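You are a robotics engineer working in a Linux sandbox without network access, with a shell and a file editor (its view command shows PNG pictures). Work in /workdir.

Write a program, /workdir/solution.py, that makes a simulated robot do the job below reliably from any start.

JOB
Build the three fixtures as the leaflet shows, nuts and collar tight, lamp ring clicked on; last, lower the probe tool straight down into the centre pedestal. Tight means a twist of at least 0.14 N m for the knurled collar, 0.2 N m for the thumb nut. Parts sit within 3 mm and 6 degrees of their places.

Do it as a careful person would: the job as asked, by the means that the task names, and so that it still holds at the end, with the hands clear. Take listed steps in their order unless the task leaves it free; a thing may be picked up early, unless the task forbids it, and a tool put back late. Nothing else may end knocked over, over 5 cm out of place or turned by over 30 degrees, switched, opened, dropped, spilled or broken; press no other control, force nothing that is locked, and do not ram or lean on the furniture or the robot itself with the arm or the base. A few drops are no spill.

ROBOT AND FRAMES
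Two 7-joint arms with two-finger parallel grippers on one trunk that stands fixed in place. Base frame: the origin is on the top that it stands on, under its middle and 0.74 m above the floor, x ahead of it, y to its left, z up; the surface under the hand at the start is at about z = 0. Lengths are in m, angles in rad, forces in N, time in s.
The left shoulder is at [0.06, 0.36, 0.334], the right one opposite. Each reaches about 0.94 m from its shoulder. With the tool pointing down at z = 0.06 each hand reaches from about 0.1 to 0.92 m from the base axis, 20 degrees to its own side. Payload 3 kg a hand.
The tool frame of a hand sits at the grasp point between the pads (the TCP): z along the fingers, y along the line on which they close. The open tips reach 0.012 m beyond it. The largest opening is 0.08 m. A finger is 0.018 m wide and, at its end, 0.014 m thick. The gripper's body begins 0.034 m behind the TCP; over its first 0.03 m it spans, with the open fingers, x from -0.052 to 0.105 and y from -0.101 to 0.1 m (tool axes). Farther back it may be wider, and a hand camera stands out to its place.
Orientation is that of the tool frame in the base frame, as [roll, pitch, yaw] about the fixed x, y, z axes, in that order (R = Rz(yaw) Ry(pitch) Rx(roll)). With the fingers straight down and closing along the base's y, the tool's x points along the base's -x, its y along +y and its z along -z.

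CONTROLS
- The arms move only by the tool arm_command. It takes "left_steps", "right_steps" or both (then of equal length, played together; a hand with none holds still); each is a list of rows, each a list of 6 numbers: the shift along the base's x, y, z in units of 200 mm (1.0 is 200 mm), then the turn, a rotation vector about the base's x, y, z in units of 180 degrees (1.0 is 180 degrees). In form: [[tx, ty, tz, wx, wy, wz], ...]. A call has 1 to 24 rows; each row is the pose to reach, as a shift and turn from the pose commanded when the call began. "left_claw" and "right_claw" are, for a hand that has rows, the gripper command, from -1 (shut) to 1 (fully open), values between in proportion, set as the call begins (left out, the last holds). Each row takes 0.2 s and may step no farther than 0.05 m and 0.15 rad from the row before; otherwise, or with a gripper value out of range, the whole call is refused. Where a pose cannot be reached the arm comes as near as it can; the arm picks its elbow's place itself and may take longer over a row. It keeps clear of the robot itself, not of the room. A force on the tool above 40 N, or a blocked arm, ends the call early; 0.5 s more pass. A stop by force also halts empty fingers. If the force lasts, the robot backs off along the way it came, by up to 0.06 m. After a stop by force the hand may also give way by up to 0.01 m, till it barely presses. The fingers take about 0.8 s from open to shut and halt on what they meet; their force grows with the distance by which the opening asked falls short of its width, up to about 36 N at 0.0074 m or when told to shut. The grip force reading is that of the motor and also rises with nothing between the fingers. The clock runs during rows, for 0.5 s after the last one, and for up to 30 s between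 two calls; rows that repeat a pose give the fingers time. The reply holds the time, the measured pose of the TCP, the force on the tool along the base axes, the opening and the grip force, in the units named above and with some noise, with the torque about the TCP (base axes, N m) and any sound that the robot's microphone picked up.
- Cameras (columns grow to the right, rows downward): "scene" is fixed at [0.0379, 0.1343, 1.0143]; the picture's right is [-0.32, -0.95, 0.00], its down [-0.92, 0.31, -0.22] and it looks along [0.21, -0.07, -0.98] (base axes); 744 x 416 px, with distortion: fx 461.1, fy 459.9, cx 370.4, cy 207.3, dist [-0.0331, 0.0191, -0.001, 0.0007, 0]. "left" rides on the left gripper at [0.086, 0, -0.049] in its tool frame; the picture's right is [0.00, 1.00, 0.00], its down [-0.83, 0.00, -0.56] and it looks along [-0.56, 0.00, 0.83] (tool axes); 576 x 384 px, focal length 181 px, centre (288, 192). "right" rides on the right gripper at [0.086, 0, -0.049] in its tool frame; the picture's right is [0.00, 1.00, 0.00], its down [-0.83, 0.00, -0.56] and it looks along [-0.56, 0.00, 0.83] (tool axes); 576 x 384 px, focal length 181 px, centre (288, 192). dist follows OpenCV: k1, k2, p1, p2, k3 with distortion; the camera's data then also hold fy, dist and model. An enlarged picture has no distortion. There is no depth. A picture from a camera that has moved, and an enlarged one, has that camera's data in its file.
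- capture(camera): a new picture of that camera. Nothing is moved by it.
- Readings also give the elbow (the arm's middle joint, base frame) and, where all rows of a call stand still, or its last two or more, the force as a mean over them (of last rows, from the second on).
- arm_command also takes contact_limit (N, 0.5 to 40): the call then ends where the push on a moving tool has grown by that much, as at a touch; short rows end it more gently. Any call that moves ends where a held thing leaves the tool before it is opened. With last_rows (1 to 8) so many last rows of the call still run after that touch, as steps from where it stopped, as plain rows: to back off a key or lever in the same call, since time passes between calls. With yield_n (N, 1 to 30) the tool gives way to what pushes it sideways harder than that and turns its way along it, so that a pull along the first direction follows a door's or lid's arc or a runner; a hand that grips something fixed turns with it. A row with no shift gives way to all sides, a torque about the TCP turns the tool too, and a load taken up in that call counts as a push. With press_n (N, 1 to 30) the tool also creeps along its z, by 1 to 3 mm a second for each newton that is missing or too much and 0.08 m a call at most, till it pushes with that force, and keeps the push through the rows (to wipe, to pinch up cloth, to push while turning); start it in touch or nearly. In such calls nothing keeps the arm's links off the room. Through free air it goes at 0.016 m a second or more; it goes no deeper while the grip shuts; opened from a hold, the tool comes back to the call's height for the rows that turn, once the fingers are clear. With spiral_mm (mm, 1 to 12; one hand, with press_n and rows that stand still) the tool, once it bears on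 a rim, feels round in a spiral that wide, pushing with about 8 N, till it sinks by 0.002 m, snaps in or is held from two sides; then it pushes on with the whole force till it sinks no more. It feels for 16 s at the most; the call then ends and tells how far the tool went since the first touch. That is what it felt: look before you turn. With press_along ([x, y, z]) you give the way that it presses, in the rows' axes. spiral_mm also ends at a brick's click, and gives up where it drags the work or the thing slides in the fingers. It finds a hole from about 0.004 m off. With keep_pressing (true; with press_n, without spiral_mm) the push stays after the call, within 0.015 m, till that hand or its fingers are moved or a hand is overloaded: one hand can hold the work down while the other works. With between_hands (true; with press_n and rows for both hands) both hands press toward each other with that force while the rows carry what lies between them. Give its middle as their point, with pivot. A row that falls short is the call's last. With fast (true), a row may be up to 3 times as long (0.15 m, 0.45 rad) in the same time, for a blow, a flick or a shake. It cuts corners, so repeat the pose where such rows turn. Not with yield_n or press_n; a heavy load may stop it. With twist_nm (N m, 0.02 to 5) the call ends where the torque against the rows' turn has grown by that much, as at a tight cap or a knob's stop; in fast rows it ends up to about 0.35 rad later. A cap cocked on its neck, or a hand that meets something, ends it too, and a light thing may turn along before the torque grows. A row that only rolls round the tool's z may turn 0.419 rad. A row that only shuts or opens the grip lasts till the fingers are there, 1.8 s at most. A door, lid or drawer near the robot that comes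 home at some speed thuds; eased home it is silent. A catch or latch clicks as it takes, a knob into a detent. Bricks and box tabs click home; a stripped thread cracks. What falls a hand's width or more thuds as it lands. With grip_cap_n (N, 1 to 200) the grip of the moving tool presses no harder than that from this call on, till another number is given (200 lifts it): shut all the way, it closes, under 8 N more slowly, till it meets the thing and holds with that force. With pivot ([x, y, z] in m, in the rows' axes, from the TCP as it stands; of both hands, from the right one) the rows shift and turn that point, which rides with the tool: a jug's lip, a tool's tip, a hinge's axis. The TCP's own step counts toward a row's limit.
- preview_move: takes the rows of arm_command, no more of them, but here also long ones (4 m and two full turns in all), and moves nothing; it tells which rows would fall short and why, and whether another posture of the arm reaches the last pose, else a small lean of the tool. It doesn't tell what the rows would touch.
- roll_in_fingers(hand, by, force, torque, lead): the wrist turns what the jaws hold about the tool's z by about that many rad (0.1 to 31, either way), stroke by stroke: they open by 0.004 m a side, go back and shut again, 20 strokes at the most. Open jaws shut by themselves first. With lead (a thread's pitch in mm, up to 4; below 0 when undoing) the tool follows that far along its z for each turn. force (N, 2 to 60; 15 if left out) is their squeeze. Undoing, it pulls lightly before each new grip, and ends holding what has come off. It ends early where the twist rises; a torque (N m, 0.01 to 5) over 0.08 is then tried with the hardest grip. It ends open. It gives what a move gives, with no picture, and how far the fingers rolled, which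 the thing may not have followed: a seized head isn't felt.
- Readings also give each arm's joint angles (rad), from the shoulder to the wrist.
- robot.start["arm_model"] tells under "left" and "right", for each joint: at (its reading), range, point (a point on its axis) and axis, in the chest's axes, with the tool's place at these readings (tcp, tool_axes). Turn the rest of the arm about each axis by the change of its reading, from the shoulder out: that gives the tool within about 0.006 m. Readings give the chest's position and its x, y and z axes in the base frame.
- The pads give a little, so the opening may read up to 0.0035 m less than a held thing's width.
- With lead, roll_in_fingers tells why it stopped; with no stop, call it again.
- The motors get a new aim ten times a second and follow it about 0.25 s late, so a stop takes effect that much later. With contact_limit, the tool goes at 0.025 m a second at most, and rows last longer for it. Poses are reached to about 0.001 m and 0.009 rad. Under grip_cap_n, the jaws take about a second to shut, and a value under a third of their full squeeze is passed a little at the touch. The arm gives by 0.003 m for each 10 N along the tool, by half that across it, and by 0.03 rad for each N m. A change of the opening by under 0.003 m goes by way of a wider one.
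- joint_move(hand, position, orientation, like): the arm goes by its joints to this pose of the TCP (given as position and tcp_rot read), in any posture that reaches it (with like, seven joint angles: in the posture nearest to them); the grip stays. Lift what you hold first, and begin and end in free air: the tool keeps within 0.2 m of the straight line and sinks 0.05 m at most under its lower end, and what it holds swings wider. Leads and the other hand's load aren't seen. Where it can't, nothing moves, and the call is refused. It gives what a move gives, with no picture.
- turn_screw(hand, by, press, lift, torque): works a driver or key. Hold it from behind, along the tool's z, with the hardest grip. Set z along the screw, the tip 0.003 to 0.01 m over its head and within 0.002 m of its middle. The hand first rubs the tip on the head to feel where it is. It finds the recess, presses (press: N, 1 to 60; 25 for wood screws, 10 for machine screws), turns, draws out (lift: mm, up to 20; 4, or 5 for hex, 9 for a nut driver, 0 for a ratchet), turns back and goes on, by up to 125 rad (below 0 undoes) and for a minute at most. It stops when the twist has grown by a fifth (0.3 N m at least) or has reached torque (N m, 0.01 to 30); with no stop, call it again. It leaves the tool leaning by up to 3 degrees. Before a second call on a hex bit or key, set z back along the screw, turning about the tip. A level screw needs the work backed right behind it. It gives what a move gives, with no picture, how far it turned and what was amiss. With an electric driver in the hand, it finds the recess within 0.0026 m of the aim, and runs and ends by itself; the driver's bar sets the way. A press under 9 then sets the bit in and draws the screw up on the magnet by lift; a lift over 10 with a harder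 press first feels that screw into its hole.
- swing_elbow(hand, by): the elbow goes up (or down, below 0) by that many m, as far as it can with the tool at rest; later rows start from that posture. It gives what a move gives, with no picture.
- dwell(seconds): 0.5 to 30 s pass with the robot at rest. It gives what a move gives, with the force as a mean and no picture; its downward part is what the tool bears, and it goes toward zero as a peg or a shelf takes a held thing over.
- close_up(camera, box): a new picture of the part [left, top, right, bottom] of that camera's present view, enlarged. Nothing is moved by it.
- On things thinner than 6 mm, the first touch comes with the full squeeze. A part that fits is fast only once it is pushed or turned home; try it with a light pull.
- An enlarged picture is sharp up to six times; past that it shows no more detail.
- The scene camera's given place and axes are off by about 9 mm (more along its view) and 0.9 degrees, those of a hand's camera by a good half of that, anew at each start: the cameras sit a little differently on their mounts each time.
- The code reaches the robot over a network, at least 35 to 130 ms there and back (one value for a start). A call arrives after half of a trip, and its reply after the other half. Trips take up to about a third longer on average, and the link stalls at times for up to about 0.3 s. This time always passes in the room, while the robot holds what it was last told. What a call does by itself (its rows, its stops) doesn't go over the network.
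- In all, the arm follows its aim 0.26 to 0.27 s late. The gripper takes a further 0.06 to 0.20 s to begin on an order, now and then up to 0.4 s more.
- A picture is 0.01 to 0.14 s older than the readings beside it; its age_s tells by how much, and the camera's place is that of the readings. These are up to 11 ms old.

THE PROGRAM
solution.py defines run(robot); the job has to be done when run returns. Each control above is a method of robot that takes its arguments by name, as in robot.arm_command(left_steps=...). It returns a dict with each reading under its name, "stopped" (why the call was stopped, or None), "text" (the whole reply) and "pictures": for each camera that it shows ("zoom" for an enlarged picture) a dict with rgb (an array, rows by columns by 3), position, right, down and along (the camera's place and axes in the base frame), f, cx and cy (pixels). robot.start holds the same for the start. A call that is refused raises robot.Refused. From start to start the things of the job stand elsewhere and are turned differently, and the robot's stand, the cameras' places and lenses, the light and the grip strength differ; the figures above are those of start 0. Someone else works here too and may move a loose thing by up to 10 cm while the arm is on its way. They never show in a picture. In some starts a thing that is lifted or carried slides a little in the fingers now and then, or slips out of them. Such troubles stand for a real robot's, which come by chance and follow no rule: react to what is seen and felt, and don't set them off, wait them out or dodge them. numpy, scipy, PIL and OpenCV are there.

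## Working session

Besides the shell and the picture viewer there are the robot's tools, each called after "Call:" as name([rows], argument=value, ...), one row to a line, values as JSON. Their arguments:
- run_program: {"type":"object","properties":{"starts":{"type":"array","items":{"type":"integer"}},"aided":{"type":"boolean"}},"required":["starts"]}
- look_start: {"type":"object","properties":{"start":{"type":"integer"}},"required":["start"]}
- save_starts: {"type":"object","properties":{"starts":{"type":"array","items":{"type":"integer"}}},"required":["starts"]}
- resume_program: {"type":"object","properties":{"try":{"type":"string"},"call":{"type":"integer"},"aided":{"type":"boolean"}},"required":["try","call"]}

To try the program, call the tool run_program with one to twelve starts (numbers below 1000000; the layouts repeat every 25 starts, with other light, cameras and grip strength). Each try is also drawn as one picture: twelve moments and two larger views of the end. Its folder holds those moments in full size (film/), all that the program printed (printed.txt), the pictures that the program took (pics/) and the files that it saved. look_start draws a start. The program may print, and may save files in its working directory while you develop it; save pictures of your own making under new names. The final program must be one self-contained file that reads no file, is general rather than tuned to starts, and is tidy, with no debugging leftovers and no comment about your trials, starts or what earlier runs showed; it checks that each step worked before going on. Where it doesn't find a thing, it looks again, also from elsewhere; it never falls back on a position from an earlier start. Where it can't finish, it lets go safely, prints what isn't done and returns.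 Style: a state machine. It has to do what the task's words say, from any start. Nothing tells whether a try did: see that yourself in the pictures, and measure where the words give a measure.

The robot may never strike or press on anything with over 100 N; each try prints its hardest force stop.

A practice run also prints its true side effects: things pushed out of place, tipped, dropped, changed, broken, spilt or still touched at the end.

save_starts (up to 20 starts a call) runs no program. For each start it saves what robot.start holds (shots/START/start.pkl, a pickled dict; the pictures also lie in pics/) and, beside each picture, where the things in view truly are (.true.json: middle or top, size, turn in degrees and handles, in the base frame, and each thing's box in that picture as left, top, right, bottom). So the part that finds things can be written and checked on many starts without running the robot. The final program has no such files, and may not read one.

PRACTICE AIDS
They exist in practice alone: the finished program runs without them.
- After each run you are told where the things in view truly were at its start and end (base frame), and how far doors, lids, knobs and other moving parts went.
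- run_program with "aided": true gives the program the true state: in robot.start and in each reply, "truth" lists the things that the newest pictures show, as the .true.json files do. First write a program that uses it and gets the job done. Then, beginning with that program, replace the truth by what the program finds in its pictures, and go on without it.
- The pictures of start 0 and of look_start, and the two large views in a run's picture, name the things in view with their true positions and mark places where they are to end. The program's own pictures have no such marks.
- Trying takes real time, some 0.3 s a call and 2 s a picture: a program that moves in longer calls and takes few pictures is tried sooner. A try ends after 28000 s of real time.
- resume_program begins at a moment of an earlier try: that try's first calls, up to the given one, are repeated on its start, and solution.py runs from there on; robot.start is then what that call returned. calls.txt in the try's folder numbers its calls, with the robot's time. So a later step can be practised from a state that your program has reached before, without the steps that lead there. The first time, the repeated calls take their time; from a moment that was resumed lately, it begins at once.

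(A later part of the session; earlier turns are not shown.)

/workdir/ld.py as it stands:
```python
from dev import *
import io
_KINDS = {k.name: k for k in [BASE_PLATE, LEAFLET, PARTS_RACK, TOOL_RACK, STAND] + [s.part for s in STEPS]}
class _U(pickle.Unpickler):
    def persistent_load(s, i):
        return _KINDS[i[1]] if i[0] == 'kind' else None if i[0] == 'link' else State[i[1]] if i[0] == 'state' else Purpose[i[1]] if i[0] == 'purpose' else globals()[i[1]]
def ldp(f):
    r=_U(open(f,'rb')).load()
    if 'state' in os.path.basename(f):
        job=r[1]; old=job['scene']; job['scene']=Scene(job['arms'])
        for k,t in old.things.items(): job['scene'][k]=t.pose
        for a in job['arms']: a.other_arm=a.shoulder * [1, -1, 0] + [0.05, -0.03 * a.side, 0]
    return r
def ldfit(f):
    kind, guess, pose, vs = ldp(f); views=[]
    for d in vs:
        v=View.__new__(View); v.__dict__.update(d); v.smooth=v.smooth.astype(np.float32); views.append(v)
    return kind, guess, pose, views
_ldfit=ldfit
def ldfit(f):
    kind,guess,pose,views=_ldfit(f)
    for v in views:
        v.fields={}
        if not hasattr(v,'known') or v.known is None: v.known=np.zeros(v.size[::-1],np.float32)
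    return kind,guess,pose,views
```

```bash
cd /workdir && sed -n '/NEXT_STEP nest base/,/NEXT_STEP first/p' runs/046_start19/log.txt | grep -E "^S|FIT|PRINT" | cut -c1-200; cat fv.py; cat src/d_find.py
```

```text
S38 #131 NEXT_STEP nest base real 376 
S39 #131 PLAN nest base real 376 
S40 #131 APPROACH nest base real 377 left grip (0.0 0.0 15.6 y180.0 t15.0) w52 goal (190.0 -50.0 0.0 y-90.0 t0.0) FETCH
  FIT19 refine nest base sup 0.60 n298 d=[-5.03 -1.61 -0.22] (154.1 -185.6 -0.2 y67.3 t0.1)
  FIT20 refine nest base sup 0.38 n298 d=[-3.43  2.23 -0.2 ] (155.7 -181.8 -0.2 y-112.7 t0.1)
S41 #135 INSPECT nest base real 381 
  FIT21 refine nest base sup 0.60 n586 d=[-5.89 -2.25 -0.01] (153.3 -186.3 0.0 y67.2 t0.0)
  FIT22 refine nest base sup 0.39 n586 d=[-4.24  1.58 -0.05] (154.9 -182.4 -0.0 y-112.8 t0.0)
  FIT23 refine nest base sup 0.45 n402 d=[-4.2   1.61 -0.07] (154.9 -182.4 12.6 y-91.6 t180.0)
  FIT24 refine nest base sup 0.47 n402 d=[-4.19  1.62 -0.07] (155.0 -182.4 12.6 y98.9 t180.0)
  FIT25 slanted nest base sup 0.60 n586 d=[ 0.01 -0.04 -0.09] (153.3 -186.3 -0.1 y67.1 t0.3)
  FIT26 tumbled nest base sup 0.41 n555 d=[-17.26 -26.91   1.35] (141.9 -210.9 1.4 y-114.8 t3.3)
S42 #150 PLAN nest base real 423 
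S43 #150 APPROACH nest base real 425 left grip (0.0 0.0 15.6 y180.0 t15.0) w52 goal (190.0 -50.0 0.0 y-90.0 t0.0) FETCH
  FIT27 refine nest base sup 0.59 n298 d=[ 0.79  0.65 -0.19] (154.0 -185.6 -0.2 y67.3 t0.1)
  FIT28 refine nest base sup 0.40 n298 d=[-1.51 -4.84 -0.18] (151.7 -191.1 -0.2 y-112.8 t0.0)
S44 #154 GRASP nest base real 437 
S45 #157 CARRY nest base real 440 
S46 #164 RELEASE nest base real 449 height 0.03
S47 #166 CHECK nest base real 451 
  FIT29 refine nest base sup 0.55 n298 d=[-0.13 -0.12 -0.08] (190.0 -50.6 -0.1 y-90.1 t0.0)
S48 #167 INSPECT nest base real 452 
  FIT30 refine nest base sup 0.58 n576 d=[-0.06  0.97 -0.12] (190.1 -49.5 -0.1 y-90.1 t0.1)
  FIT31 refine nest base sup 0.38 n576 d=[-0.07  4.77 -0.03] (190.1 -45.7 -0.0 y89.8 t0.0)
  FIT32 refine nest base sup 0.43 n434 d=[-0.11 -3.23 -0.08] (190.0 -53.7 12.5 y-175.6 t179.9)
  FIT33 refine nest base sup 0.44 n434 d=[-0.11 -3.22 -0.08] (190.0 -53.7 12.5 y1.0 t179.9)
  FIT34 slanted nest base sup 0.58 n576 d=[ 0.03 -0.   -0.12] (190.1 -49.5 -0.2 y-90.1 t0.1)
  FIT35 tumbled nest base sup 0.38 n411 d=[-0.72 25.81 15.01] (189.4 -24.6 15.0 y-121.4 t168.2)
S49 #181 PLAN nest base real 493 
S50 #181 APPROACH nest base real 494 left grip (0.0 0.0 14.5 y0.0 t0.0) w52 goal (310.0 -172.2 11.7 y-90.0 t0.0) SEAT
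  FIT36 refine nest base sup 0.58 n298 d=[ 0.1   0.23 -0.1 ] (190.2 -49.2 -0.2 y-90.0 t0.1)
  FIT37 refine nest base sup 0.37 n298 d=[ 0.1   6.15 -0.11] (190.2 -43.3 -0.2 y90.0 t0.1)
S51 #185 GRASP nest base real 505 
S52 #188 CARRY nest base real 507 
S53 #193 ALIGN nest base real 513 
  FIT38 in_hand nest base sup 0.61 n163 d=[ 0.08  0.31 -0.14] (309.7 -172.7 54.2 y-90.0 t0.1)
S54 #194 INSERT nest base real 514 
S55 #197 RELEASE nest base real 521 height -0.08
S56 #199 CHECK nest base real 523 
  FIT39 refine nest base sup 0.63 n285 d=[0.01 0.25 0.14] (309.7 -171.8 11.8 y-90.1 t0.1)
S57 #200 INSPECT nest base real 524 
  FIT40 refine nest base sup 0.60 n600 d=[-0.07 -0.08 -0.12] (309.7 -172.1 11.6 y-90.2 t0.1)
  FIT41 refine nest base sup 0.45 n583 d=[-0.05  6.06 -0.15] (309.7 -166.0 11.5 y89.8 t0.1)
  FIT42 refine nest base sup 0.45 n434 d=[-0.14 -4.26 -0.11] (309.6 -176.3 24.2 y-2.4 t179.9)
  FIT43 refine nest base sup 0.48 n427 d=[-0.09  6.13 -0.15] (309.6 -165.9 24.1 y169.4 t179.9)
  FIT44 slanted nest base sup 0.61 n571 d=[ 0.03 -0.08 -0.01] (309.7 -172.2 11.6 y-90.2 t0.5)
  FIT45 tumbled nest base sup 0.34 n336 d=[ 4.16 24.61  9.24] (313.9 -147.4 20.9 y-90.6 t130.3)
S58 #206 PLAN nest base real 561 
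S59 #206 NEXT_STEP first thumb nut real 561 
"""fv.py dir n n n : montage of fits (all views), overlay with current models"""
from ld import *
import sys
ims=[]
for n in sys.argv[2:]:
    kind,guess,pose,views=ldfit(f'runs/{sys.argv[1]}/fit{int(n):03d}.pkl')
    for v in views[:2]:
        im=overlay(v,[(kind.shape,pose)],size=(432,288)); from PIL import ImageDraw; ImageDraw.Draw(im).text((3,3),n,fill=(255,255,0)); ims.append(im)
mont(ims,'v/a.png',3 if len(ims)!=4 else 2)
# ---------------------------------------------------------------- searching the table

def tint_match(kind, colours, view):
    """How well colours (0 to 255) agree with the kind's tint, from 0 to 1."""
    logs = np.log(colours + 8) - view.grey
    tints = logs[..., ::2] - logs[..., 1:2]
    if not kind.tint.any():
        return np.clip(2 - np.linalg.norm(tints, axis=-1) / 0.16, 0, 1)
    way = unit(kind.tint)
    along, across = tints @ way, np.abs(tints @ [-way[1], way[0]])
    return np.clip(along / (0.25 * kind.tint @ way), 0, 1) * np.clip(2 - across / (0.22 * np.abs(along) + 0.02), 0, 1)


def paint_points(kind):
    xy = kind.paint.outline(kind.size / 12)[0]
    return np.c_[xy, np.full(len(xy), kind.paint.high)]


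def tint_share(kind, pose, views):
    """The share of the thing's surface that shows its colour."""
    points = pose.to_world(paint_points(kind))
    shares = [np.zeros(1)]
    for view in views:
        pixels = view.project(points)[0]
        shares.append(tint_match(kind, view.sample(pixels), view)[view.inside(pixels)])
    return np.concatenate(shares).mean()


def flatten(kind, views, z, low, high, pitch):
    """Edge directions and tint of the views on the level plane at height z; rows run along x."""
    xs, ys = (np.arange(low[k], high[k], pitch) for k in (0, 1))
    grid = np.stack(np.broadcast_arrays(xs[:, None], ys[None, :], z), -1)
    layers = np.zeros((3,) + grid.shape[:2], np.float32)
    for view in views:
        pixels = view.project(grid)[0]
        seen = view.inside(pixels, -0.5)
        if seen.any():
            image = view.sample(pixels)
            layers[:2, seen] = edge_field(image, view.sample(pixels, view.known), 1.1)[seen].T
            layers[2, seen] = tint_match(kind, image[seen], view)
    return layers


def template(points, normals, paint, half, pitch):
    """What the layers of flatten() hold round a thing with these edge points and points of its colour."""
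    kernel = np.zeros((2 * half + 1, 2 * half + 1, 3), np.float32)
    doubled = np.c_[normals[:, 1] ** 2 - normals[:, 0] ** 2, 2 * normals[:, 0] * normals[:, 1]]
    edge_cells, paint_cells = (tuple(np.clip(np.round(xy / pitch + half), 0, 2 * half).astype(int).T) for xy in (points, paint))
    np.add.at(kernel[..., :2], edge_cells, doubled / max(len(points), 1))
    np.add.at(kernel[..., 2], paint_cells, 0.5 / len(paint))
    return kernel


def best_matches(layers, templates, radius, count=12):
    """Where the templates match the layers best: scores, cells and the numbers of the templates."""
    scores = [sum(cv2.filter2D(layers[k], -1, kernel[..., k], borderType=cv2.BORDER_CONSTANT) for k in range(3)) for kernel in templates]
    best, numbers = np.max(scores, 0), np.argmax(scores, 0)
    for _ in range(count):
        i, j = np.unravel_index(best.argmax(), best.shape)
        if best[i, j] < 0.5:
            return
        yield best[i, j], np.array([i, j]), numbers[i, j]
        best[max(i - radius, 0):i + radius + 1, max(j - radius, 0):j + radius + 1] = 0


def candidates(kind, views, zone, foot=0.0):
    """Level poses in the zone (two corners) at which edges and tint best match the thing's face."""
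    pitch = MM if kind.size < 25 * MM else 1.5 * MM if kind.size < 90 * MM else 3 * MM
    low, high = np.min(zone, 0) - kind.size, np.max(zone, 0) + kind.size
    yaws = np.arange(0, kind.period, 2.5 * pitch / kind.size) if kind.period else np.zeros(1)
    face = [p.outline(pitch / 2) for p in kind.shape if p.kind not in ("bulk", "print", "under") and abs(p.high - kind.face) < 2 * MM]
    outline = [np.vstack(x) for x in zip(*face)] + [kind.paint.outline(pitch)[0]]
    templates = (template(*(xy @ turn(UP * yaw)[:2, :2].T for xy in outline), int(kind.size / pitch) + 2, pitch) for yaw in yaws)
    layers = flatten(kind, views, foot + kind.face, low, high, pitch)
    for _, cell, number in best_matches(layers, templates, int(0.3 * kind.size / pitch) + 2):
        yield Pose.level(np.r_[low + cell * pitch, foot], yaws[number])


def lying_candidates(kind, rest, view):
    """Poses, with scores below zero, at which edges and tint best match the thing as it looks when it lies in this way."""
    pitch, foot = MM if kind.reach < 25 * MM else 1.5 * MM, 6 * MM
    z = foot + rest.to_world(kind.middle)[2]
    corners = view.on_plane(view.size * [(0, 0), (0, 1), (1, 0), (1, 1), (0.5, 0.5)], z)[:, :2]
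    centre = corners[-1]
    low, high = np.maximum(corners.min(0), centre - 0.16), np.minimum(corners.max(0), centre + 0.16)
    span = 2 * np.pi if np.sin(rest.tilt) > 0.1 else kind.period
    yaws = np.arange(0, span, 2.5 * pitch / kind.reach) if span else np.zeros(1)
    free = copy(view)
    free.blockers = []

    def look(yaw):
        pose = Pose.level(np.r_[centre, foot], yaw) * rest
        points, tangents, _ = visible_edges(kind.shape, pose, free, pitch)
        points, ahead, paint = (view.on_plane(view.project(pose.to_world(local))[0], z)[:, :2] - centre
                                for local in (points, points + tangents * 0.1 * MM, paint_points(kind)))
        return template(points, unit(ahead - points + 1e-12)[:, ::-1] * [1, -1], paint, int(1.3 * kind.reach / pitch), pitch)

    matches = best_matches(flatten(kind, [view], z, low, high, pitch), map(look, yaws), int(0.4 * kind.reach / pitch) + 2, 4)
    return [(-score, Pose.level(np.r_[low + cell * pitch, foot], yaws[number]) * rest) for score, cell, number in matches]


def clashes(kind, pose, things):
    """Whether a thing at this pose would stand in, or right under, one of the others."""
    points = pose.to_world(kind.skin[::3])
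    for other in things:
        local = other.pose.to_local(points)
        if other.kind is LEAFLET:
            inside = (np.abs(local[:, 0]) < 0.215) & (local[:, 2] < 0)
        else:
            inside = distance(other.kind.shape, local) < -2 * MM
        if inside.mean() > 0.08:
            return True
    return False


def propped(kind, pose, eye, things):
    """The lowest pose on the same line of sight at which the thing is clear of the table and the others, or None."""
    middle = pose.to_world(kind.middle)
    close = [thing for thing in things if len(nearby(thing.points, middle, kind.reach + 0.04))]
    poses = (pose.shifted((eye - middle) / (eye - middle)[2] * (height - kind.lowest(pose))) for height in np.arange(0, 0.056, 2 * MM))
    return next((pose for pose in poses if not clashes(kind, pose.shifted(-UP * 1.5 * MM), close)), None)


def spins(kind, pose):
    """The pose, and the turns of it about its own axis in which only small features differ."""
    stride = 20 * DEG if kind is CORE and pose.tilt < 30 * DEG else np.pi
    return [pose * Pose.level((0, 0, 0), yaw) for yaw in np.arange(0, max(kind.period - DEG, DEG), stride)]


def lookalikes(kind, pose):
    """The poses in which the thing has much the same outline."""
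    poses = [pose]
    if pose.tilt > 30 * DEG or kind.rests[-1].tilt > 170 * DEG:
        poses.append(pose.turned([0, np.pi, 0], kind.middle))
    return [spin for each in poses for spin in spins(kind, each)]


def plausible(kind, poses, views, things, share=0.5):
    """Those of the poses that show the thing's colour and are not taken by other things."""
    return (pose for pose in poses if tint_share(kind, pose, views) > share and not clashes(kind, pose, things))


def find_loose(kind, views, zone, things):
    """The best fit of a loose part that stands on the table, or None."""
    spread = [3 * MM, 3 * MM, 0.2 * MM, 0.002, 0.002, 0.1]
    if kind is STEEL:
        spread[2:5] = 10 * MM, 0.3, 0.3
    fits = []
    for start in islice(plausible(kind, candidates(kind, views, zone), views, things), 3):
        fits += [fit_shape(kind.shape, pose, views, spread, 2 * MM) for pose in spins(kind, start)]
        if max(fit.support for fit in fits) > 0.72:
            break
    return max((fit for fit in fits if fit.support > 0.42), key=lambda fit: fit.support, default=None)


def propped_fits(kind, poses, views, things):
    """Fits from the first two of the poses that show the thing's colour, each set on whatever is under it."""
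    starts = filter(None, (propped(kind, pose, views[0].camera.p, things) for pose in poses if tint_share(kind, pose, views) > 0.4))
    spread = [3 * MM, 3 * MM, 2 * MM, 0.15, 0.15, 0.1]
    return [fit_shape(kind.shape, pose, views, spread, 2 * MM, pivot=pose.to_world(kind.middle))
            for start in islice(starts, 2) for pose in spins(kind, start)]


def find_slanted(kind, start, views, shift, swing, keep):
    """The best fit of a part that may be so far from the start in any direction, and tipped by so much."""
    steps = step_grid(*[(shift, 1.5 * MM)] * 3, *[(swing, 8 * DEG)] * 2, 0)
    axes = start.R if not kind.period else np.eye(3)
    return search_shape(kind.shape, start, views, steps, [3 * MM] * 3 + [0.15] * 3, axes, start.to_world(kind.middle), keep)


def masked(view, kind, things, fittings):
    """The view with two masks for telling a thing of this kind from the other things and the robot's fittings.

    known marks their edges. strange is -1 on the bare table, 0 on them, and 1 on whatever else there is.
    """
    view = copy(view)
    view.known, view.fields = np.zeros_like(view.known), {}
    scale = view.f / view.project(view.on_plane(view.size / 2, 0))[1][0]

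    def grown(mask, radius):
        return cv2.distanceTransform(np.uint8(mask == 0), cv2.DIST_L2, 3) <= radius * scale

    alike = np.any([view.silhouette(*item) for item in view.blockers + [(Pose(), fittings)]], 0)
    unlike, stained, tinted = np.zeros_like(alike), np.zeros_like(alike), tint_match(kind, view.smooth, view) > 0.7
    for thing in things:
        if thing.kind is LEAFLET:
            view.known[view.hull(thing.points[thing.points[:, 2] > 0.02])] = 1
            alike |= view.hull(np.vstack([thing.points, thing.points * [1, 1, 0]]))
        elif view.inside(view.project(thing.points)[0], -20).any():
            pixels, depth = view.project(thing.pose.to_world(visible_edges(thing.kind.shape, thing.pose, view, 0.6 * MM)[0]))
            for pixel, radius in zip(np.round(pixels).astype(int), np.maximum(0.7 * MM * view.f / depth, 2)):
                cv2.circle(view.known, pixel.tolist(), round(radius), 1, -1)
            outline = view.silhouette(thing.pose, thing.kind.shape[thing.kind is BASE_PLATE:])
            if np.linalg.norm(thing.kind.tint - kind.tint) < 0.3:
                alike |= outline
            else:
                unlike |= outline
                stained |= ~grown(~outline, 2 * MM) & tinted & (tint_match(thing.kind, view.smooth, view) < 0.3)
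    covered = grown(alike, 1.5 * MM) | grown(unlike, 1.5 * MM) & ~stained
    walls = (np.linalg.norm(view.field(0.7), axis=-1) > 0.3) & ~grown(view.known, MM) | stained
    _, regions, measures, _ = cv2.connectedComponentsWithStats(np.uint8(~grown(walls, 1.5 * MM) & ~covered), connectivity=4)
    wide = np.flatnonzero(measures[:, cv2.CC_STAT_AREA] > 3 * (kind.reach * scale) ** 2)
    bare = np.isin(regions, np.r_[wide, regions[[0, -1]].flat, regions[:, [0, -1]].flat]) & (regions > 0)
    view.strange = np.float32(~covered * (1 - 2 * grown(bare, 1.5 * MM + 1.5 / scale)))
    return view


def strange_spots(kind, views, centre, half):
    """The middles of the patches of the thing's colour round the centre that nothing known accounts for, the largest first."""
    grid = (step_grid((half, MM), (half, MM), 0) + np.r_[centre[:2], 10 * MM]).reshape(2 * round(half / MM) + 1, -1, 3)
    strange, tinted = np.zeros((2,) + grid.shape[:2], np.float32)
    for view in views:
        pixels = view.project(grid)[0]
        seen = view.inside(pixels) & (view.sample(pixels, view.strange) > 0.5)
        strange[seen], tinted[seen] = 1, tint_match(kind, view.sample(pixels)[seen], view)
    solid = cv2.morphologyEx(np.uint8(strange), cv2.MORPH_OPEN, cv2.getStructuringElement(cv2.MORPH_ELLIPSE, (7, 7)))
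    labels = cv2.connectedComponents(solid)[1]
    areas = np.bincount(labels.flat, (tinted * solid).flat) * MM ** 2
    return [grid[labels == k].mean(0) for k in np.argsort(-areas) if areas[k] > 0.2 * kind.reach ** 2]


def merit(kind, fit, views):
    """The fit's support, and on top the share in which its outline agrees with what is strange round it."""
    shares = []
    for view in views:
        outline, around = view.silhouette(fit.pose, kind.shape), np.zeros(view.known.shape, np.uint8)
        pixel, depth = view.project(fit.pose.to_world(kind.middle))
        if view.inside(pixel):
            cv2.circle(around, np.round(pixel).astype(int).tolist(), round(1.6 * kind.reach * view.f / depth), 1, -1)
            either = (around * (view.strange > 0)).sum() + (view.strange[outline] < 0).sum() + 0.2 * outline.sum()
            shares.append((view.strange[outline] > 0).sum() / max(either, 1))
    return fit.support + (np.mean(shares) if shares else 0)


def find_tumbled(kind, middle, views):
    """The best fit of a part that lies in any way, with its middle near this point."""
    steps, tried = step_grid(*[(18 * MM, kind.reach / 8)] * 3, 0, 0, 0), []
    for attitude in kind.attitudes((20 if kind.period else 15) * DEG):
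        pose = attitude.shifted(middle)
        above = steps[steps[:, 2] > -kind.lowest(pose) - 4 * MM]
        if len(above):
            inner = pose.to_world(kind.middle + 0.85 * (kind.skin[::len(kind.skin) // 40] - kind.middle))
            scores = scan_scores(kind.shape, pose, views, above, np.eye(3), middle, kind.reach / 18)
            scores += 0.3 * sum(shifted_samples(view.strange, view, inner, above[:, :3]).mean(1) for view in views)
            tried.append((scores.max(), pose.shifted(above[scores.argmax(), :3])))
    starts = sorted(tried, key=lambda entry: -entry[0])[:16]
    return max((find_slanted(kind, start, views, 3 * MM, 8 * DEG, 1) for _, start in starts), key=lambda fit: merit(kind, fit, views))


def find_rack(kind, views, zone, things):
    """The best fit of a rack together with what it holds, or None."""
    shape = kind.shape + [prism for part, u, z in SLOTS.get(kind, ()) for prism in moved(part.shape, u, z)]
    steps = step_grid((27 * MM, 1.5 * MM), (18 * MM, 1.5 * MM), 0, 0, 0, (3 * DEG, 1.5 * DEG))
    starts = plausible(kind, candidates(kind, views, zone), views, things, 0.25)
    fits = [search_shape(shape, start * Pose.level((0, 0, 0), yaw), views, steps,
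                         [3 * MM, 3 * MM, 0.2 * MM, 0.002, 0.002, 0.05], start.R, keep=1)
            for start in islice(starts, 2) for yaw in ((0, np.pi) if kind in SLOTS else (0,))]
    return max((fit for fit in fits if fit.support > 0.4 and not clashes(kind, fit.pose, things)), key=lambda fit: fit.support, default=None)


def find_plate(views):
    """The level pose of the base plate, if all the views agree on it, or None."""
    steps = step_grid((15 * MM, 1.5 * MM), (15 * MM, 1.5 * MM), (8 * MM, 4 * MM), 0, 0, 0)
    zone = np.array([(0.15, -0.3), (0.5, 0.3)])
    for start in chain(*(islice(candidates(BASE_PLATE, [view], zone), 3) for view in views)):
        pose = Pose.level(start.p, wrap(start.yaw + np.pi / 2, np.pi) - np.pi / 2)
        fits = [search_shape(BASE_PLATE.shape, pose, [view], steps, [0.01, 0.01, 0.01, 0.02, 0.02, 0.03], keep=1) for view in views]
        if np.mean([fit.support for fit in fits]) > 0.54:
            return Pose.level(np.mean([fit.pose.p for fit in fits], 0) * [1, 1, 0], np.mean([fit.pose.yaw for fit in fits]))
    return None


def find_leaflet(views, plate):
    """The best fit of the leaflet, which stands beyond the base plate and faces the robot."""
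    guess = plate * Pose((0, 0.17, 0), turn([LEAFLET_SLOPE, 0, 0]))
    steps = step_grid((0.2, 4 * MM), (0.075, 3 * MM), 0, 0, 0, (18 * DEG, DEG))
    spread = [5 * MM, 5 * MM, 0.3 * MM, 0.02, 0.002, 0.03]
    starts = scan_shape(LEAFLET.shape, guess, views, steps, plate.R, keep=4)
    return max((fit_shape(LEAFLET.shape, start, views, spread, 4 * MM, plate.R) for start in starts), key=lambda fit: fit.support)


def calibrate(views, plate):
    """Where the camera sits on its mount and where the base plate lies, from views of the plate's lines."""
    sets = []
    for view in views:
        steps = step_grid((18 * MM, 1.5 * MM), (18 * MM, 1.5 * MM), (8 * MM, 4 * MM), 0, 0, 0)
        fit = search_shape(BASE_PLATE.shape, plate, [view], steps, [0.01, 0.01, 0.01, 0.02, 0.02, 0.03], pivot=view.hand.p * [1, 1, 0])
        if fit.support > 0.45:
            edges = Edges(BASE_PLATE.shape, fit.pose, view, MM, 3 * MM)
            edges.match(0.5 * MM)
            edges.weight *= (np.abs(edges.errors(fit.pose)) < 0.4 * MM) * np.where(edges.owners > 0, 1, 0.1)
            sets.append(edges)
    if len(sets) < len(views) - 1:
        return None
    spread = np.array([8 * MM] * 3 + [DEG] * 3 + [20 * MM, 20 * MM, 0.2 * MM, 0.1 * DEG, 0.1 * DEG, 3 * DEG])

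    def placed(x):
        return CAMERA * Pose(x[:3], turn(x[3:6])), nudged(plate, x[6:], np.eye(3), plate.p)

    def errors(x):
        mount, pose = placed(x)
        misses = [e.errors(pose, e.view.hand * mount) * e.weight / np.linalg.norm(e.weight) for e in sets]
        return np.r_[np.concatenate(misses) / (0.12 * MM), x / spread]

    solved = least_squares(errors, np.zeros(12), x_scale=spread)
    return placed(solved.x)
```

```bash
cd /workdir && cat src/c_fit.py
```

```text
# ---------------------------------------------------------------- pictures and edge fitting

class View:
    """One picture, with the place of the hand that took it and of the camera on that hand."""

    def __init__(self, picture, hand, mount, blockers=()):
        self.f = picture["f"]
        self.middle = np.array([picture["cx"], picture["cy"]]) - 0.5
        self.size = np.array(picture["rgb"].shape[1::-1])
        self.hand, self.camera = hand, hand * mount
        self.blockers, self.known, self.fields = list(blockers), np.zeros(self.size[::-1], np.float32), {}
        self.smooth = cv2.GaussianBlur(picture["rgb"].astype(np.float32), (0, 0), 0.8)
        self.grey = np.median(np.log(self.smooth[::6, ::6].reshape(-1, 3) + 8), 0)

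    def behind(self, blockers):
        """The same view, with more things (pose, shape) in the way."""
        view = copy(self)
        view.blockers = self.blockers + blockers
        return view

    def hull(self, points):
        """The pixels within the outline of the points."""
        mask, (pixels, depth) = np.zeros(self.size[::-1], np.uint8), self.project(points)
        if depth.max() > 0.03:
            cv2.fillConvexPoly(mask, cv2.convexHull(np.round(pixels[depth > 0.03]).astype(np.int32)), 1)
        return mask > 0

    def silhouette(self, pose, shape):
        """The pixels that the shape covers."""
        return np.any([self.hull(pose.to_world(prism.rims)) for prism in shape if prism.kind in ("solid", "bulk", "print")], 0)

    def field(self, blur):
        """The directions of the edges that are not yet accounted for, blurred by so many pixels."""
        if blur not in self.fields:
            self.fields[blur] = edge_field(self.smooth, self.known, blur)
        return self.fields[blur]

    def project(self, points, camera=None):
        q = (camera or self.camera).to_local(points)
        depth = np.maximum(q[..., 2], 1e-3)
        return self.middle + self.f * q[..., :2] / depth[..., None], depth

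    def inside(self, pixels, margin=2):
        return ((pixels >= margin) & (pixels <= self.size - 1 - margin)).all(-1)

    def sample(self, pixels, image=None):
        pixels = np.clip(pixels, -9, 9999).astype(np.float32)
        flat = pixels.reshape(len(pixels), -1, 2)
        image = self.smooth if image is None else image
        found = cv2.remap(image, flat, None, cv2.INTER_LINEAR, borderMode=cv2.BORDER_REPLICATE)
        return found.reshape(pixels.shape[:-1] + image.shape[2:])

    def on_plane(self, pixels, z):
        rays = np.c_[(np.atleast_2d(pixels) - self.middle) / self.f, np.ones(len(np.atleast_2d(pixels)))]
        rays = rays @ self.camera.R.T
        return self.camera.p + rays * ((z - self.camera.p[2]) / rays[:, 2:])


def given_camera(picture):
    axes = np.array([picture["right"], picture["down"], picture["along"]], float).T
    return Pose(picture["position"], Rotation.from_matrix(axes).as_matrix())


RAY_STEPS = np.array([1.2, 2.2, 3.5, 5, 7, 10, 13, 17, 21, 26, 32, 38, 45, 53, 62, 72]) * MM


def hidden(points, eye, pose, shape, margin):
    """Which points the shape at this pose hides from the eye."""
    points, eye = pose.to_local(points), pose.to_local(eye)
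    rays, covered = unit(eye - points), np.zeros(len(points), bool)
    gaps = distance(shape, points[:, None] + rays[:, None] * (np.array([9, 27, 45, 63]) * MM)[:, None])
    near = gaps.min(1, initial=1) < 9 * MM + margin
    covered[near] = distance(shape, points[near, None] + rays[near, None] * RAY_STEPS[:, None]).min(1, initial=1) < margin
    return covered


def visible_edges(shape, pose, view, spacing):
    """The shape's edge points that the view sees: points and tangents (part frame), prism numbers."""
    eye = pose.to_local(view.camera.p)
    points, tangents, owners = [], [], []
    for number, prism in enumerate(shape):
        if prism.kind in ("bulk", "print"):
            continue
        xy, normals = prism.outline(spacing)
        along = np.c_[-normals[:, 1], normals[:, 0], np.zeros(len(xy))]
        facing = ((eye[:2] - xy) * normals).sum(1) > 0.15 * np.abs(eye[2] - prism.low)
        every = np.ones(len(xy), bool)
        face_on = (eye[2] > prism.high) != (prism.kind == "under")
        rings = [(prism.high, every if face_on else facing & (prism.kind == "solid"))]
        if prism.kind == "solid":
            rings.append((prism.low, facing if eye[2] > prism.low else every))
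            fine, outward = prism.outline(0.15 * MM if prism.corner > 0.4 * MM else spacing)
            if (np.abs(eye[:2] - prism.centre) > prism.half).any():
                ahead = prism.centre - eye[:2]
                rays = fine - eye[:2]
                bearing = np.arctan2(rays @ [-ahead[1], ahead[0]], rays @ ahead)
                heights = np.arange(prism.low + 0.8 * MM, prism.high - 0.7 * MM, spacing)
                if np.linalg.norm(ahead) > 0.3 * abs(eye[2] - prism.high):
                    for k in (bearing.argmin(), bearing.argmax()):
                        points.append(np.c_[np.tile(fine[k], (len(heights), 1)), heights])
                        tangents.append(np.tile(UP, (len(heights), 1)))
                        owners.append(np.full(len(heights), number))
        for z, keep in rings:
            points.append(np.c_[xy, np.full(len(xy), z)][keep])
            tangents.append(along[keep])
            owners.append(np.full(keep.sum(), number))
    points, tangents, owners = np.vstack(points), np.vstack(tangents), np.concatenate(owners)
    world = pose.to_world(points)
    recessed = np.array([prism.kind == "rim" for prism in shape])[owners] & (distance(shape, points) < -MM)
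    keep = view.inside(view.project(world)[0], 4) & (recessed | ~hidden(world, view.camera.p, pose, shape, -0.25 * MM))
    for other_pose, other_shape in view.blockers:
        keep &= ~hidden(world, view.camera.p, other_pose, other_shape, 0.5 * MM)
    return points[keep], tangents[keep], owners[keep]


class Edges:
    """The edge strength across each visible edge point of a shape in one view."""

    def __init__(self, shape, pose, view, reach, spacing):
        self.view = view
        self.points, tangents, self.owners = visible_edges(shape, pose, view, spacing)
        if len(self.points) == 0:
            return
        world = pose.to_world(self.points)
        self.pixels, depth = view.project(world)
        along = unit(view.project(world + tangents @ pose.R.T * 0.1 * MM)[0] - self.pixels + 1e-9)
        self.normals = along[:, ::-1] * [1, -1]
        self.scale = depth / view.f
        width = min(reach / np.median(self.scale) + 1.5, 110)
        self.offsets = np.arange(-round(2 * width), round(2 * width) + 1) / 2
        wide = np.arange(-round(2 * width) - 6, round(2 * width) + 7) / 2
        spots = self.pixels[:, None] + wide[:, None] * self.normals[:, None]
        profile = sum(view.sample(spots + k * along[:, None]) for k in (-1.5, 0, 1.5)) / 3
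        before, after = profile[:, 3:-9], profile[:, 9:-3]
        self.response = np.linalg.norm(after - before, axis=-1)
        level = np.maximum(np.linalg.norm(before, axis=-1), np.linalg.norm(after, axis=-1))
        self.strength = self.response / (level + 40)
        printed = np.array([prism.kind == "line" for prism in shape])[self.owners]
        if printed.any():
            grey = profile[printed].mean(-1)
            self.response[printed] = (grey[:, :-12] + grey[:, 12:]) / 2 - grey[:, 6:-6]
            sides = np.minimum(grey[:, :-12], grey[:, 12:])
            self.strength[printed] = np.maximum(sides - grey[:, 6:-6], 0) / (sides + 25)
        self.strength *= view.inside(spots[:, 6:-6]) * (1 - view.sample(spots[:, 6:-6], view.known))

    def match(self, reach):
        """For each point the best edge near it: its pixel and how much it counts."""
        r, rows = self.response, np.arange(len(self.points))
        peak = np.zeros(r.shape, bool)
        peak[:, 1:-1] = (r[:, 1:-1] >= r[:, :-2]) & (r[:, 1:-1] > r[:, 2:])
        distance = self.offsets * self.scale[:, None]
        width = np.maximum(reach, 1.5 * self.scale)[:, None]
        merit = peak * self.strength / (self.strength + 0.25) * np.exp(-(distance / width) ** 2)
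        k = np.clip(merit.argmax(1), 1, r.shape[1] - 2)
        left, top, right = r[rows, k - 1], r[rows, k], r[rows, k + 1]
        nudge = np.clip((left - right) / np.minimum(2 * (left - 2 * top + right), -1e-6), -0.5, 0.5)
        self.found = self.pixels + (self.offsets[k] + nudge / 2)[:, None] * self.normals
        self.weight = np.clip((self.strength[rows, k] - 0.025) / 0.07, 0, 1) * peak[rows, k]

    def errors(self, pose, camera=None):
        pixels = self.view.project(pose.to_world(self.points), camera)[0]
        return ((pixels - self.found) * self.normals).sum(1) * self.scale


def nudged(pose, step, axes, pivot):
    """The pose shifted and turned by a step of six numbers, given along axes and about a pivot."""
    R = turn(axes @ step[3:])
    return Pose(pivot + R @ (pose.p - pivot) + axes @ step[:3], R @ pose.R)


# The share of a shape's edges that a picture confirms by chance.
CHANCE = 0.38


class Fit:
    """A fitted pose, with the share of the expected edges that the pictures confirm."""

    def __init__(self, pose, support, count):
        self.pose, self.support, self.count = pose, support, count

    @property
    def evidence(self):
        """By how many points the confirmed edges outweigh the missing ones."""
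        return (self.support - CHANCE) * self.count


def fit_shape(shape, guess, views, spread, reach=1.5 * MM, axes=None, pivot=None):
    """Fits a shape to the edges in the views. spread: how far each of the six freedoms may be off."""
    axes = np.eye(3) if axes is None else axes
    pivot = guess.p if pivot is None else pivot
    spread = np.maximum(np.array(spread, float), 1e-7)
    spacing = np.clip(shape_size(shape) / 25, 0.6 * MM, 5 * MM)
    step = np.zeros(6)
    reaches = [r for r in np.array([5, 3, 2, 1.2, 0.8]) * MM if r < reach]
    for reach in [reach] + reaches + [0.5 * MM, 0.4 * MM]:
        pose = nudged(guess, step, axes, pivot)
        sets = [Edges(shape, pose, view, 1.5 * reach, spacing) for view in views]
        sets = [edges for edges in sets if len(edges.points)]
        if not sets:
            return Fit(guess, 0.0, 0)
        for edges in sets:
            edges.match(reach)
        weight = np.concatenate([edges.weight for edges in sets])
        pixel = np.concatenate([edges.scale for edges in sets])

        def errors(trial):
            placed = nudged(guess, trial, axes, pivot)
            return np.concatenate([edges.errors(placed) for edges in sets])

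        error = errors(step)
        slope = np.array([errors(step + 1e-5 * e) - error for e in np.eye(6)]).T / 1e-5
        noise = np.maximum(reach / 2.5, 0.6 * pixel)
        change = np.zeros(6)
        for _ in range(6):
            w = 0.15 * weight / (noise ** 2 + (error + slope @ change) ** 2)
            system = slope.T @ (slope * w[:, None]) + np.diag(spread ** -2)
            change = np.linalg.solve(system, -slope.T @ (w * error) - step / spread ** 2)
        step = step + change
    confirmed = (np.abs(errors(step)) < np.maximum(0.45 * MM, 1.1 * pixel)) * np.minimum(2 * weight, 1)
    known = np.concatenate([edges.view.sample(edges.pixels, edges.view.known) for edges in sets])
    return Fit(nudged(guess, step, axes, pivot), float(np.mean(np.maximum(confirmed, known * CHANCE))), len(confirmed))


def shifted_samples(image, view, points, shifts):
    """The image's values at the points, in one row for each shift of them."""
    x, y, z = np.float32(view.camera.to_local(points).T[:, None]) + np.float32(shifts @ view.camera.R).T[..., None]
    scale = view.f / np.maximum(z, 1e-3)
    return cv2.remap(image, x * scale + float(view.middle[0]), y * scale + float(view.middle[1]), cv2.INTER_LINEAR)


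def scan_scores(shape, guess, views, steps, axes, pivot, blur=0.45 * MM):
    """How well the shape's edges match after each of many small steps (rows of six numbers)."""
    score = np.zeros(len(steps))
    for view in views:
        points, tangents, _ = visible_edges(shape, guess, view, max(shape_size(shape) / 14, 2.2 * blur))
        if len(points) == 0:
            continue
        world = guess.to_world(points)
        pixels = view.project(world)[0]
        along = unit(view.project(world + tangents @ guess.R.T * 0.1 * MM)[0] - pixels + 1e-9)
        doubled = np.float32([along[:, 1] ** 2 - along[:, 0] ** 2, -2 * along[:, 0] * along[:, 1]])
        field = view.field(round(max(blur * view.f / view.project(pivot)[1], 0.7), 1))
        for rotation in np.unique(steps[:, 3:], axis=0):
            chosen = np.flatnonzero((steps[:, 3:] == rotation).all(1))
            turned = nudged(guess, np.r_[0, 0, 0, rotation], axes, pivot)
            found = shifted_samples(field, view, turned.to_world(points), steps[chosen, :3] @ axes.T)
            score[chosen] += np.maximum(found[..., 0] * doubled[0] + found[..., 1] * doubled[1], 0).mean(1)
    return score


def scan_shape(shape, guess, views, steps, axes=None, pivot=None, keep=1):
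    """Tries many small steps (rows of six numbers) and returns the poses whose edges match best."""
    axes = np.eye(3) if axes is None else axes
    pivot = guess.p if pivot is None else pivot
    size, score = shape_size(shape), scan_scores(shape, guess, views, steps, axes, pivot)
    weights = np.array([1, 1, 1, size, size, size])
    best = []
    while len(best) < keep and score.max() > -1:
        k = score.argmax()
        best.append(nudged(guess, steps[k], axes, pivot))
        score[np.linalg.norm((steps - steps[k]) * weights, axis=1) < 2.2 * MM] = -1
    return best or [guess]


def edge_field(image, known, blur):
    """Edge direction at each pixel as a doubled angle, its length saturating with contrast."""
    gx, gy = (cv2.Sobel(image, cv2.CV_32F, *d, ksize=3, scale=0.125) for d in ((1, 0), (0, 1)))
    xx, yy, xy = (gx * gx).sum(-1), (gy * gy).sum(-1), (gx * gy).sum(-1)
    floor = (0.03 * np.linalg.norm(image, axis=-1) + 1.5) ** 2
    field = np.dstack([xx - yy, 2 * xy]) * ((1 - known) / (xx + yy + floor))[..., None]
    return cv2.GaussianBlur(field.astype(np.float32), (0, 0), blur)


def search_shape(shape, guess, views, steps, spread, axes=None, pivot=None, keep=3):
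    """A scan followed by a fit of its best results."""
    starts = scan_shape(shape, guess, views, steps, axes, pivot, keep)
    fits = [fit_shape(shape, start, views, spread, 1.2 * MM, axes, pivot) for start in starts]
    return max(fits, key=lambda fit: fit.support)
```

```bash
cd /workdir && python3 fv.py 046_start19 19 21 29 40
```

```text
(no output)
```

View /workdir/v/a.png

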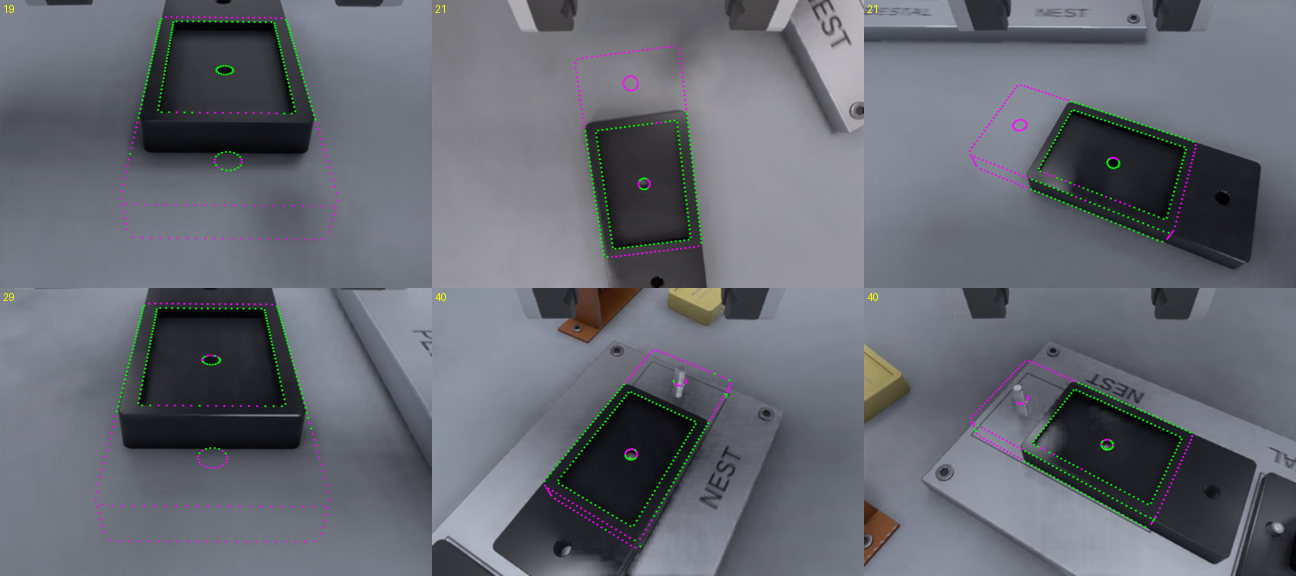

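```bash
cd /workdir && sed -n '/NEXT_STEP steel plate/,$p' runs/046_start19/log.txt | grep -E "^S|FIT|PRINT|\*#" | sed -E 's/q\[[^]]*\]//' | cut -c1-220 | head -50
```

```text
S136 #500 NEXT_STEP steel plate real 1570 
S137 #500 INSPECT steel plate real 1570 
  FIT95 refine steel plate sup 0.90 n238 d=[ 0.42  0.78 -0.09] (220.6 232.7 -3.5 y69.0 t2.0)
  FIT96 refine steel plate sup 0.84 n238 d=[ 0.42  0.81 -0.09] (220.5 232.6 1.4 y42.6 t178.0)
  FIT97 slanted steel plate sup 0.92 n238 d=[0.05 0.27 1.12] (220.6 233.0 -2.3 y69.3 t10.2)
S138 #503 PLAN steel plate real 1574 
S139 #503 APPROACH steel plate real 1576 left grip (-13.0 0.0 14.5 y180.0 t35.0) w38 goal (190.0 50.0 0.0 y-180.0 t0.0) FETCH
  FIT98 refine steel plate sup 0.92 n238 d=[-0.06 -0.08  0.2 ] (220.5 232.6 -3.3 y69.0 t2.0)
S140 #507 GRASP steel plate real 1580 
  *#510 t1508 l5  {'contact_limit': 6} -> (213.3 216.9 15.4 y-110.8 t36.8) o45.5 F[-0.6, 0.6, 0.3] T[0.03, -0.01, -0.02]  stop row 5: the force on the tool passed its limit at 40 N (the readings are from after the stop)
PRINT steel plate: the fingers met something on their way to it
S141 #512 INSPECT steel plate real 1584 
  FIT99 refine steel plate sup 0.90 n238 d=[ 0.09  0.13 -0.1 ] (220.6 232.7 -3.4 y69.1 t2.0)
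  FIT100 refine steel plate sup 0.81 n238 d=[ 0.09  0.15 -0.11] (220.5 232.6 1.5 y42.4 t178.0)
  FIT101 slanted steel plate sup 0.92 n238 d=[-0.22 -0.18  0.22] (220.4 232.6 -3.1 y69.0 t6.6)
S142 #515 PLAN steel plate real 1587 
S143 #515 APPROACH steel plate real 1589 right grip (0.0 0.0 14.6 y0.0 t25.0) w38 goal (190.0 50.0 0.0 y-90.0 t0.0) FETCH
  FIT102 refine steel plate sup 0.75 n280 d=[1.43 5.77 0.05] (222.0 238.5 -3.3 y68.5 t2.0)
S144 #524 GRASP steel plate real 1598 
  *#526 t1534 r7  {'contact_limit': 6} -> (220.3 236.1 15.3 y68.6 t26.9) o45.8 F[0.6, 0.6, -0.5] T[0.0, -0.01, -0.01]  stop row 7: the force on the tool passed its limit at 40 N (the readings are from after the stop)
PRINT steel plate: the fingers met something on their way to it
S145 #528 INSPECT steel plate real 1601 
  FIT103 refine steel plate sup 0.90 n238 d=[-1.21 -5.91 -0.11] (220.8 232.6 -3.4 y69.1 t2.1)
  FIT104 refine steel plate sup 0.79 n238 d=[-1.23 -5.86 -0.11] (220.7 232.5 1.5 y44.2 t177.9)
  FIT105 slanted steel plate sup 0.92 n238 d=[-0.54  0.1   2.01] (220.3 232.7 -1.4 y69.5 t8.8)
S146 #537 PLAN steel plate real 1612 
S147 #537 APPROACH steel plate real 1615 right grip (-13.0 0.0 14.6 y180.0 t25.0) w38 goal (190.0 50.0 0.0 y-90.0 t0.0) FETCH
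  FIT106 refine steel plate sup 0.87 n238 d=[-0.62 -0.37  0.13] (220.2 232.2 -3.3 y69.1 t2.0)
S148 #545 GRASP steel plate real 1624 
  *#549 t1577 r4  {'contact_limit': 6} -> (214.9 218.3 15.2 y-110.6 t26.8) o45.8 F[0.2, 0.3, 0.0] T[0.05, 0.01, 0.0]  stop row 4: TOUCH
PRINT steel plate: the fingers met something on their way to it
S149 #551 INSPECT steel plate real 1628 
  FIT107 refine steel plate sup 0.86 n238 d=[ 0.41  0.72 -0.1 ] (220.6 233.0 -3.4 y69.1 t2.1)
  FIT108 refine steel plate sup 0.83 n238 d=[ 0.43  0.66 -0.12] (220.5 232.7 1.5 y44.5 t178.0)
  FIT109 slanted steel plate sup 0.92 n238 d=[-0.44 -0.51  2.45] (220.2 232.4 -0.9 y69.3 t2.4)
S150 #559 PLAN steel plate real 1639 
S151 #559 APPROACH steel plate real 1640 left grip (0.0 0.0 14.5 y180.0 t35.0) w38 goal (190.0 50.0 0.0 y-180.0 t0.0) FETCH
  FIT110 refine steel plate sup 0.82 n238 d=[-0.08 -0.66  0.11] (220.5 232.3 -3.3 y68.9 t2.0)
S152 #563 GRASP steel plate real 1645 
  *#565 t1604 l8  {'contact_limit': 6} -> (219.4 228.7 15.4 y-111.1 t36.9) o45.5 F[-0.5, -0.4, 0.9] T[0.02, 0.08, 0.01]  stop row 8: TOUCH
PRINT steel plate: the fingers met something on their way to it
S153 #567 INSPECT steel plate real 1647 
  FIT111 refine steel plate sup 0.84 n238 d=[-0.08  0.59 -0.07] (220.4 232.9 -3.4 y69.8 t2.1)
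  FIT112 refine steel plate sup 0.83 n238 d=[ 0.06  0.59 -0.13] (220.5 232.7 1.5 y44.5 t178.0)
  FIT113 slanted steel plate sup 0.90 n238 d=[0.07 0.22 0.23] (220.5 233.1 -3.1 y69.3 t8.9)
S154 #570 PLAN steel plate real 1652 
S155 #570 APPROACH steel plate real 1655 right grip (-13.0 0.0 14.3 y0.0 t15.0) w38 goal (190.0 50.0 0.0 y-90.0 t0.0) FETCH
  FIT114 refine steel plate sup 0.78 n280 d=[2.04 4.44 0.04] (222.5 237.3 -3.3 y65.7 t2.1)
S156 #578 GRASP steel plate real 1664 
  *#580 t1631 r4  {'contact_limit': 6} -> (216.5 223.7 14.7 y66.0 t17.0) o45.8 F[0.8, -0.3, 0.1] T[0.01, 0.03, 0.02]  stop row 4: TOUCH
```

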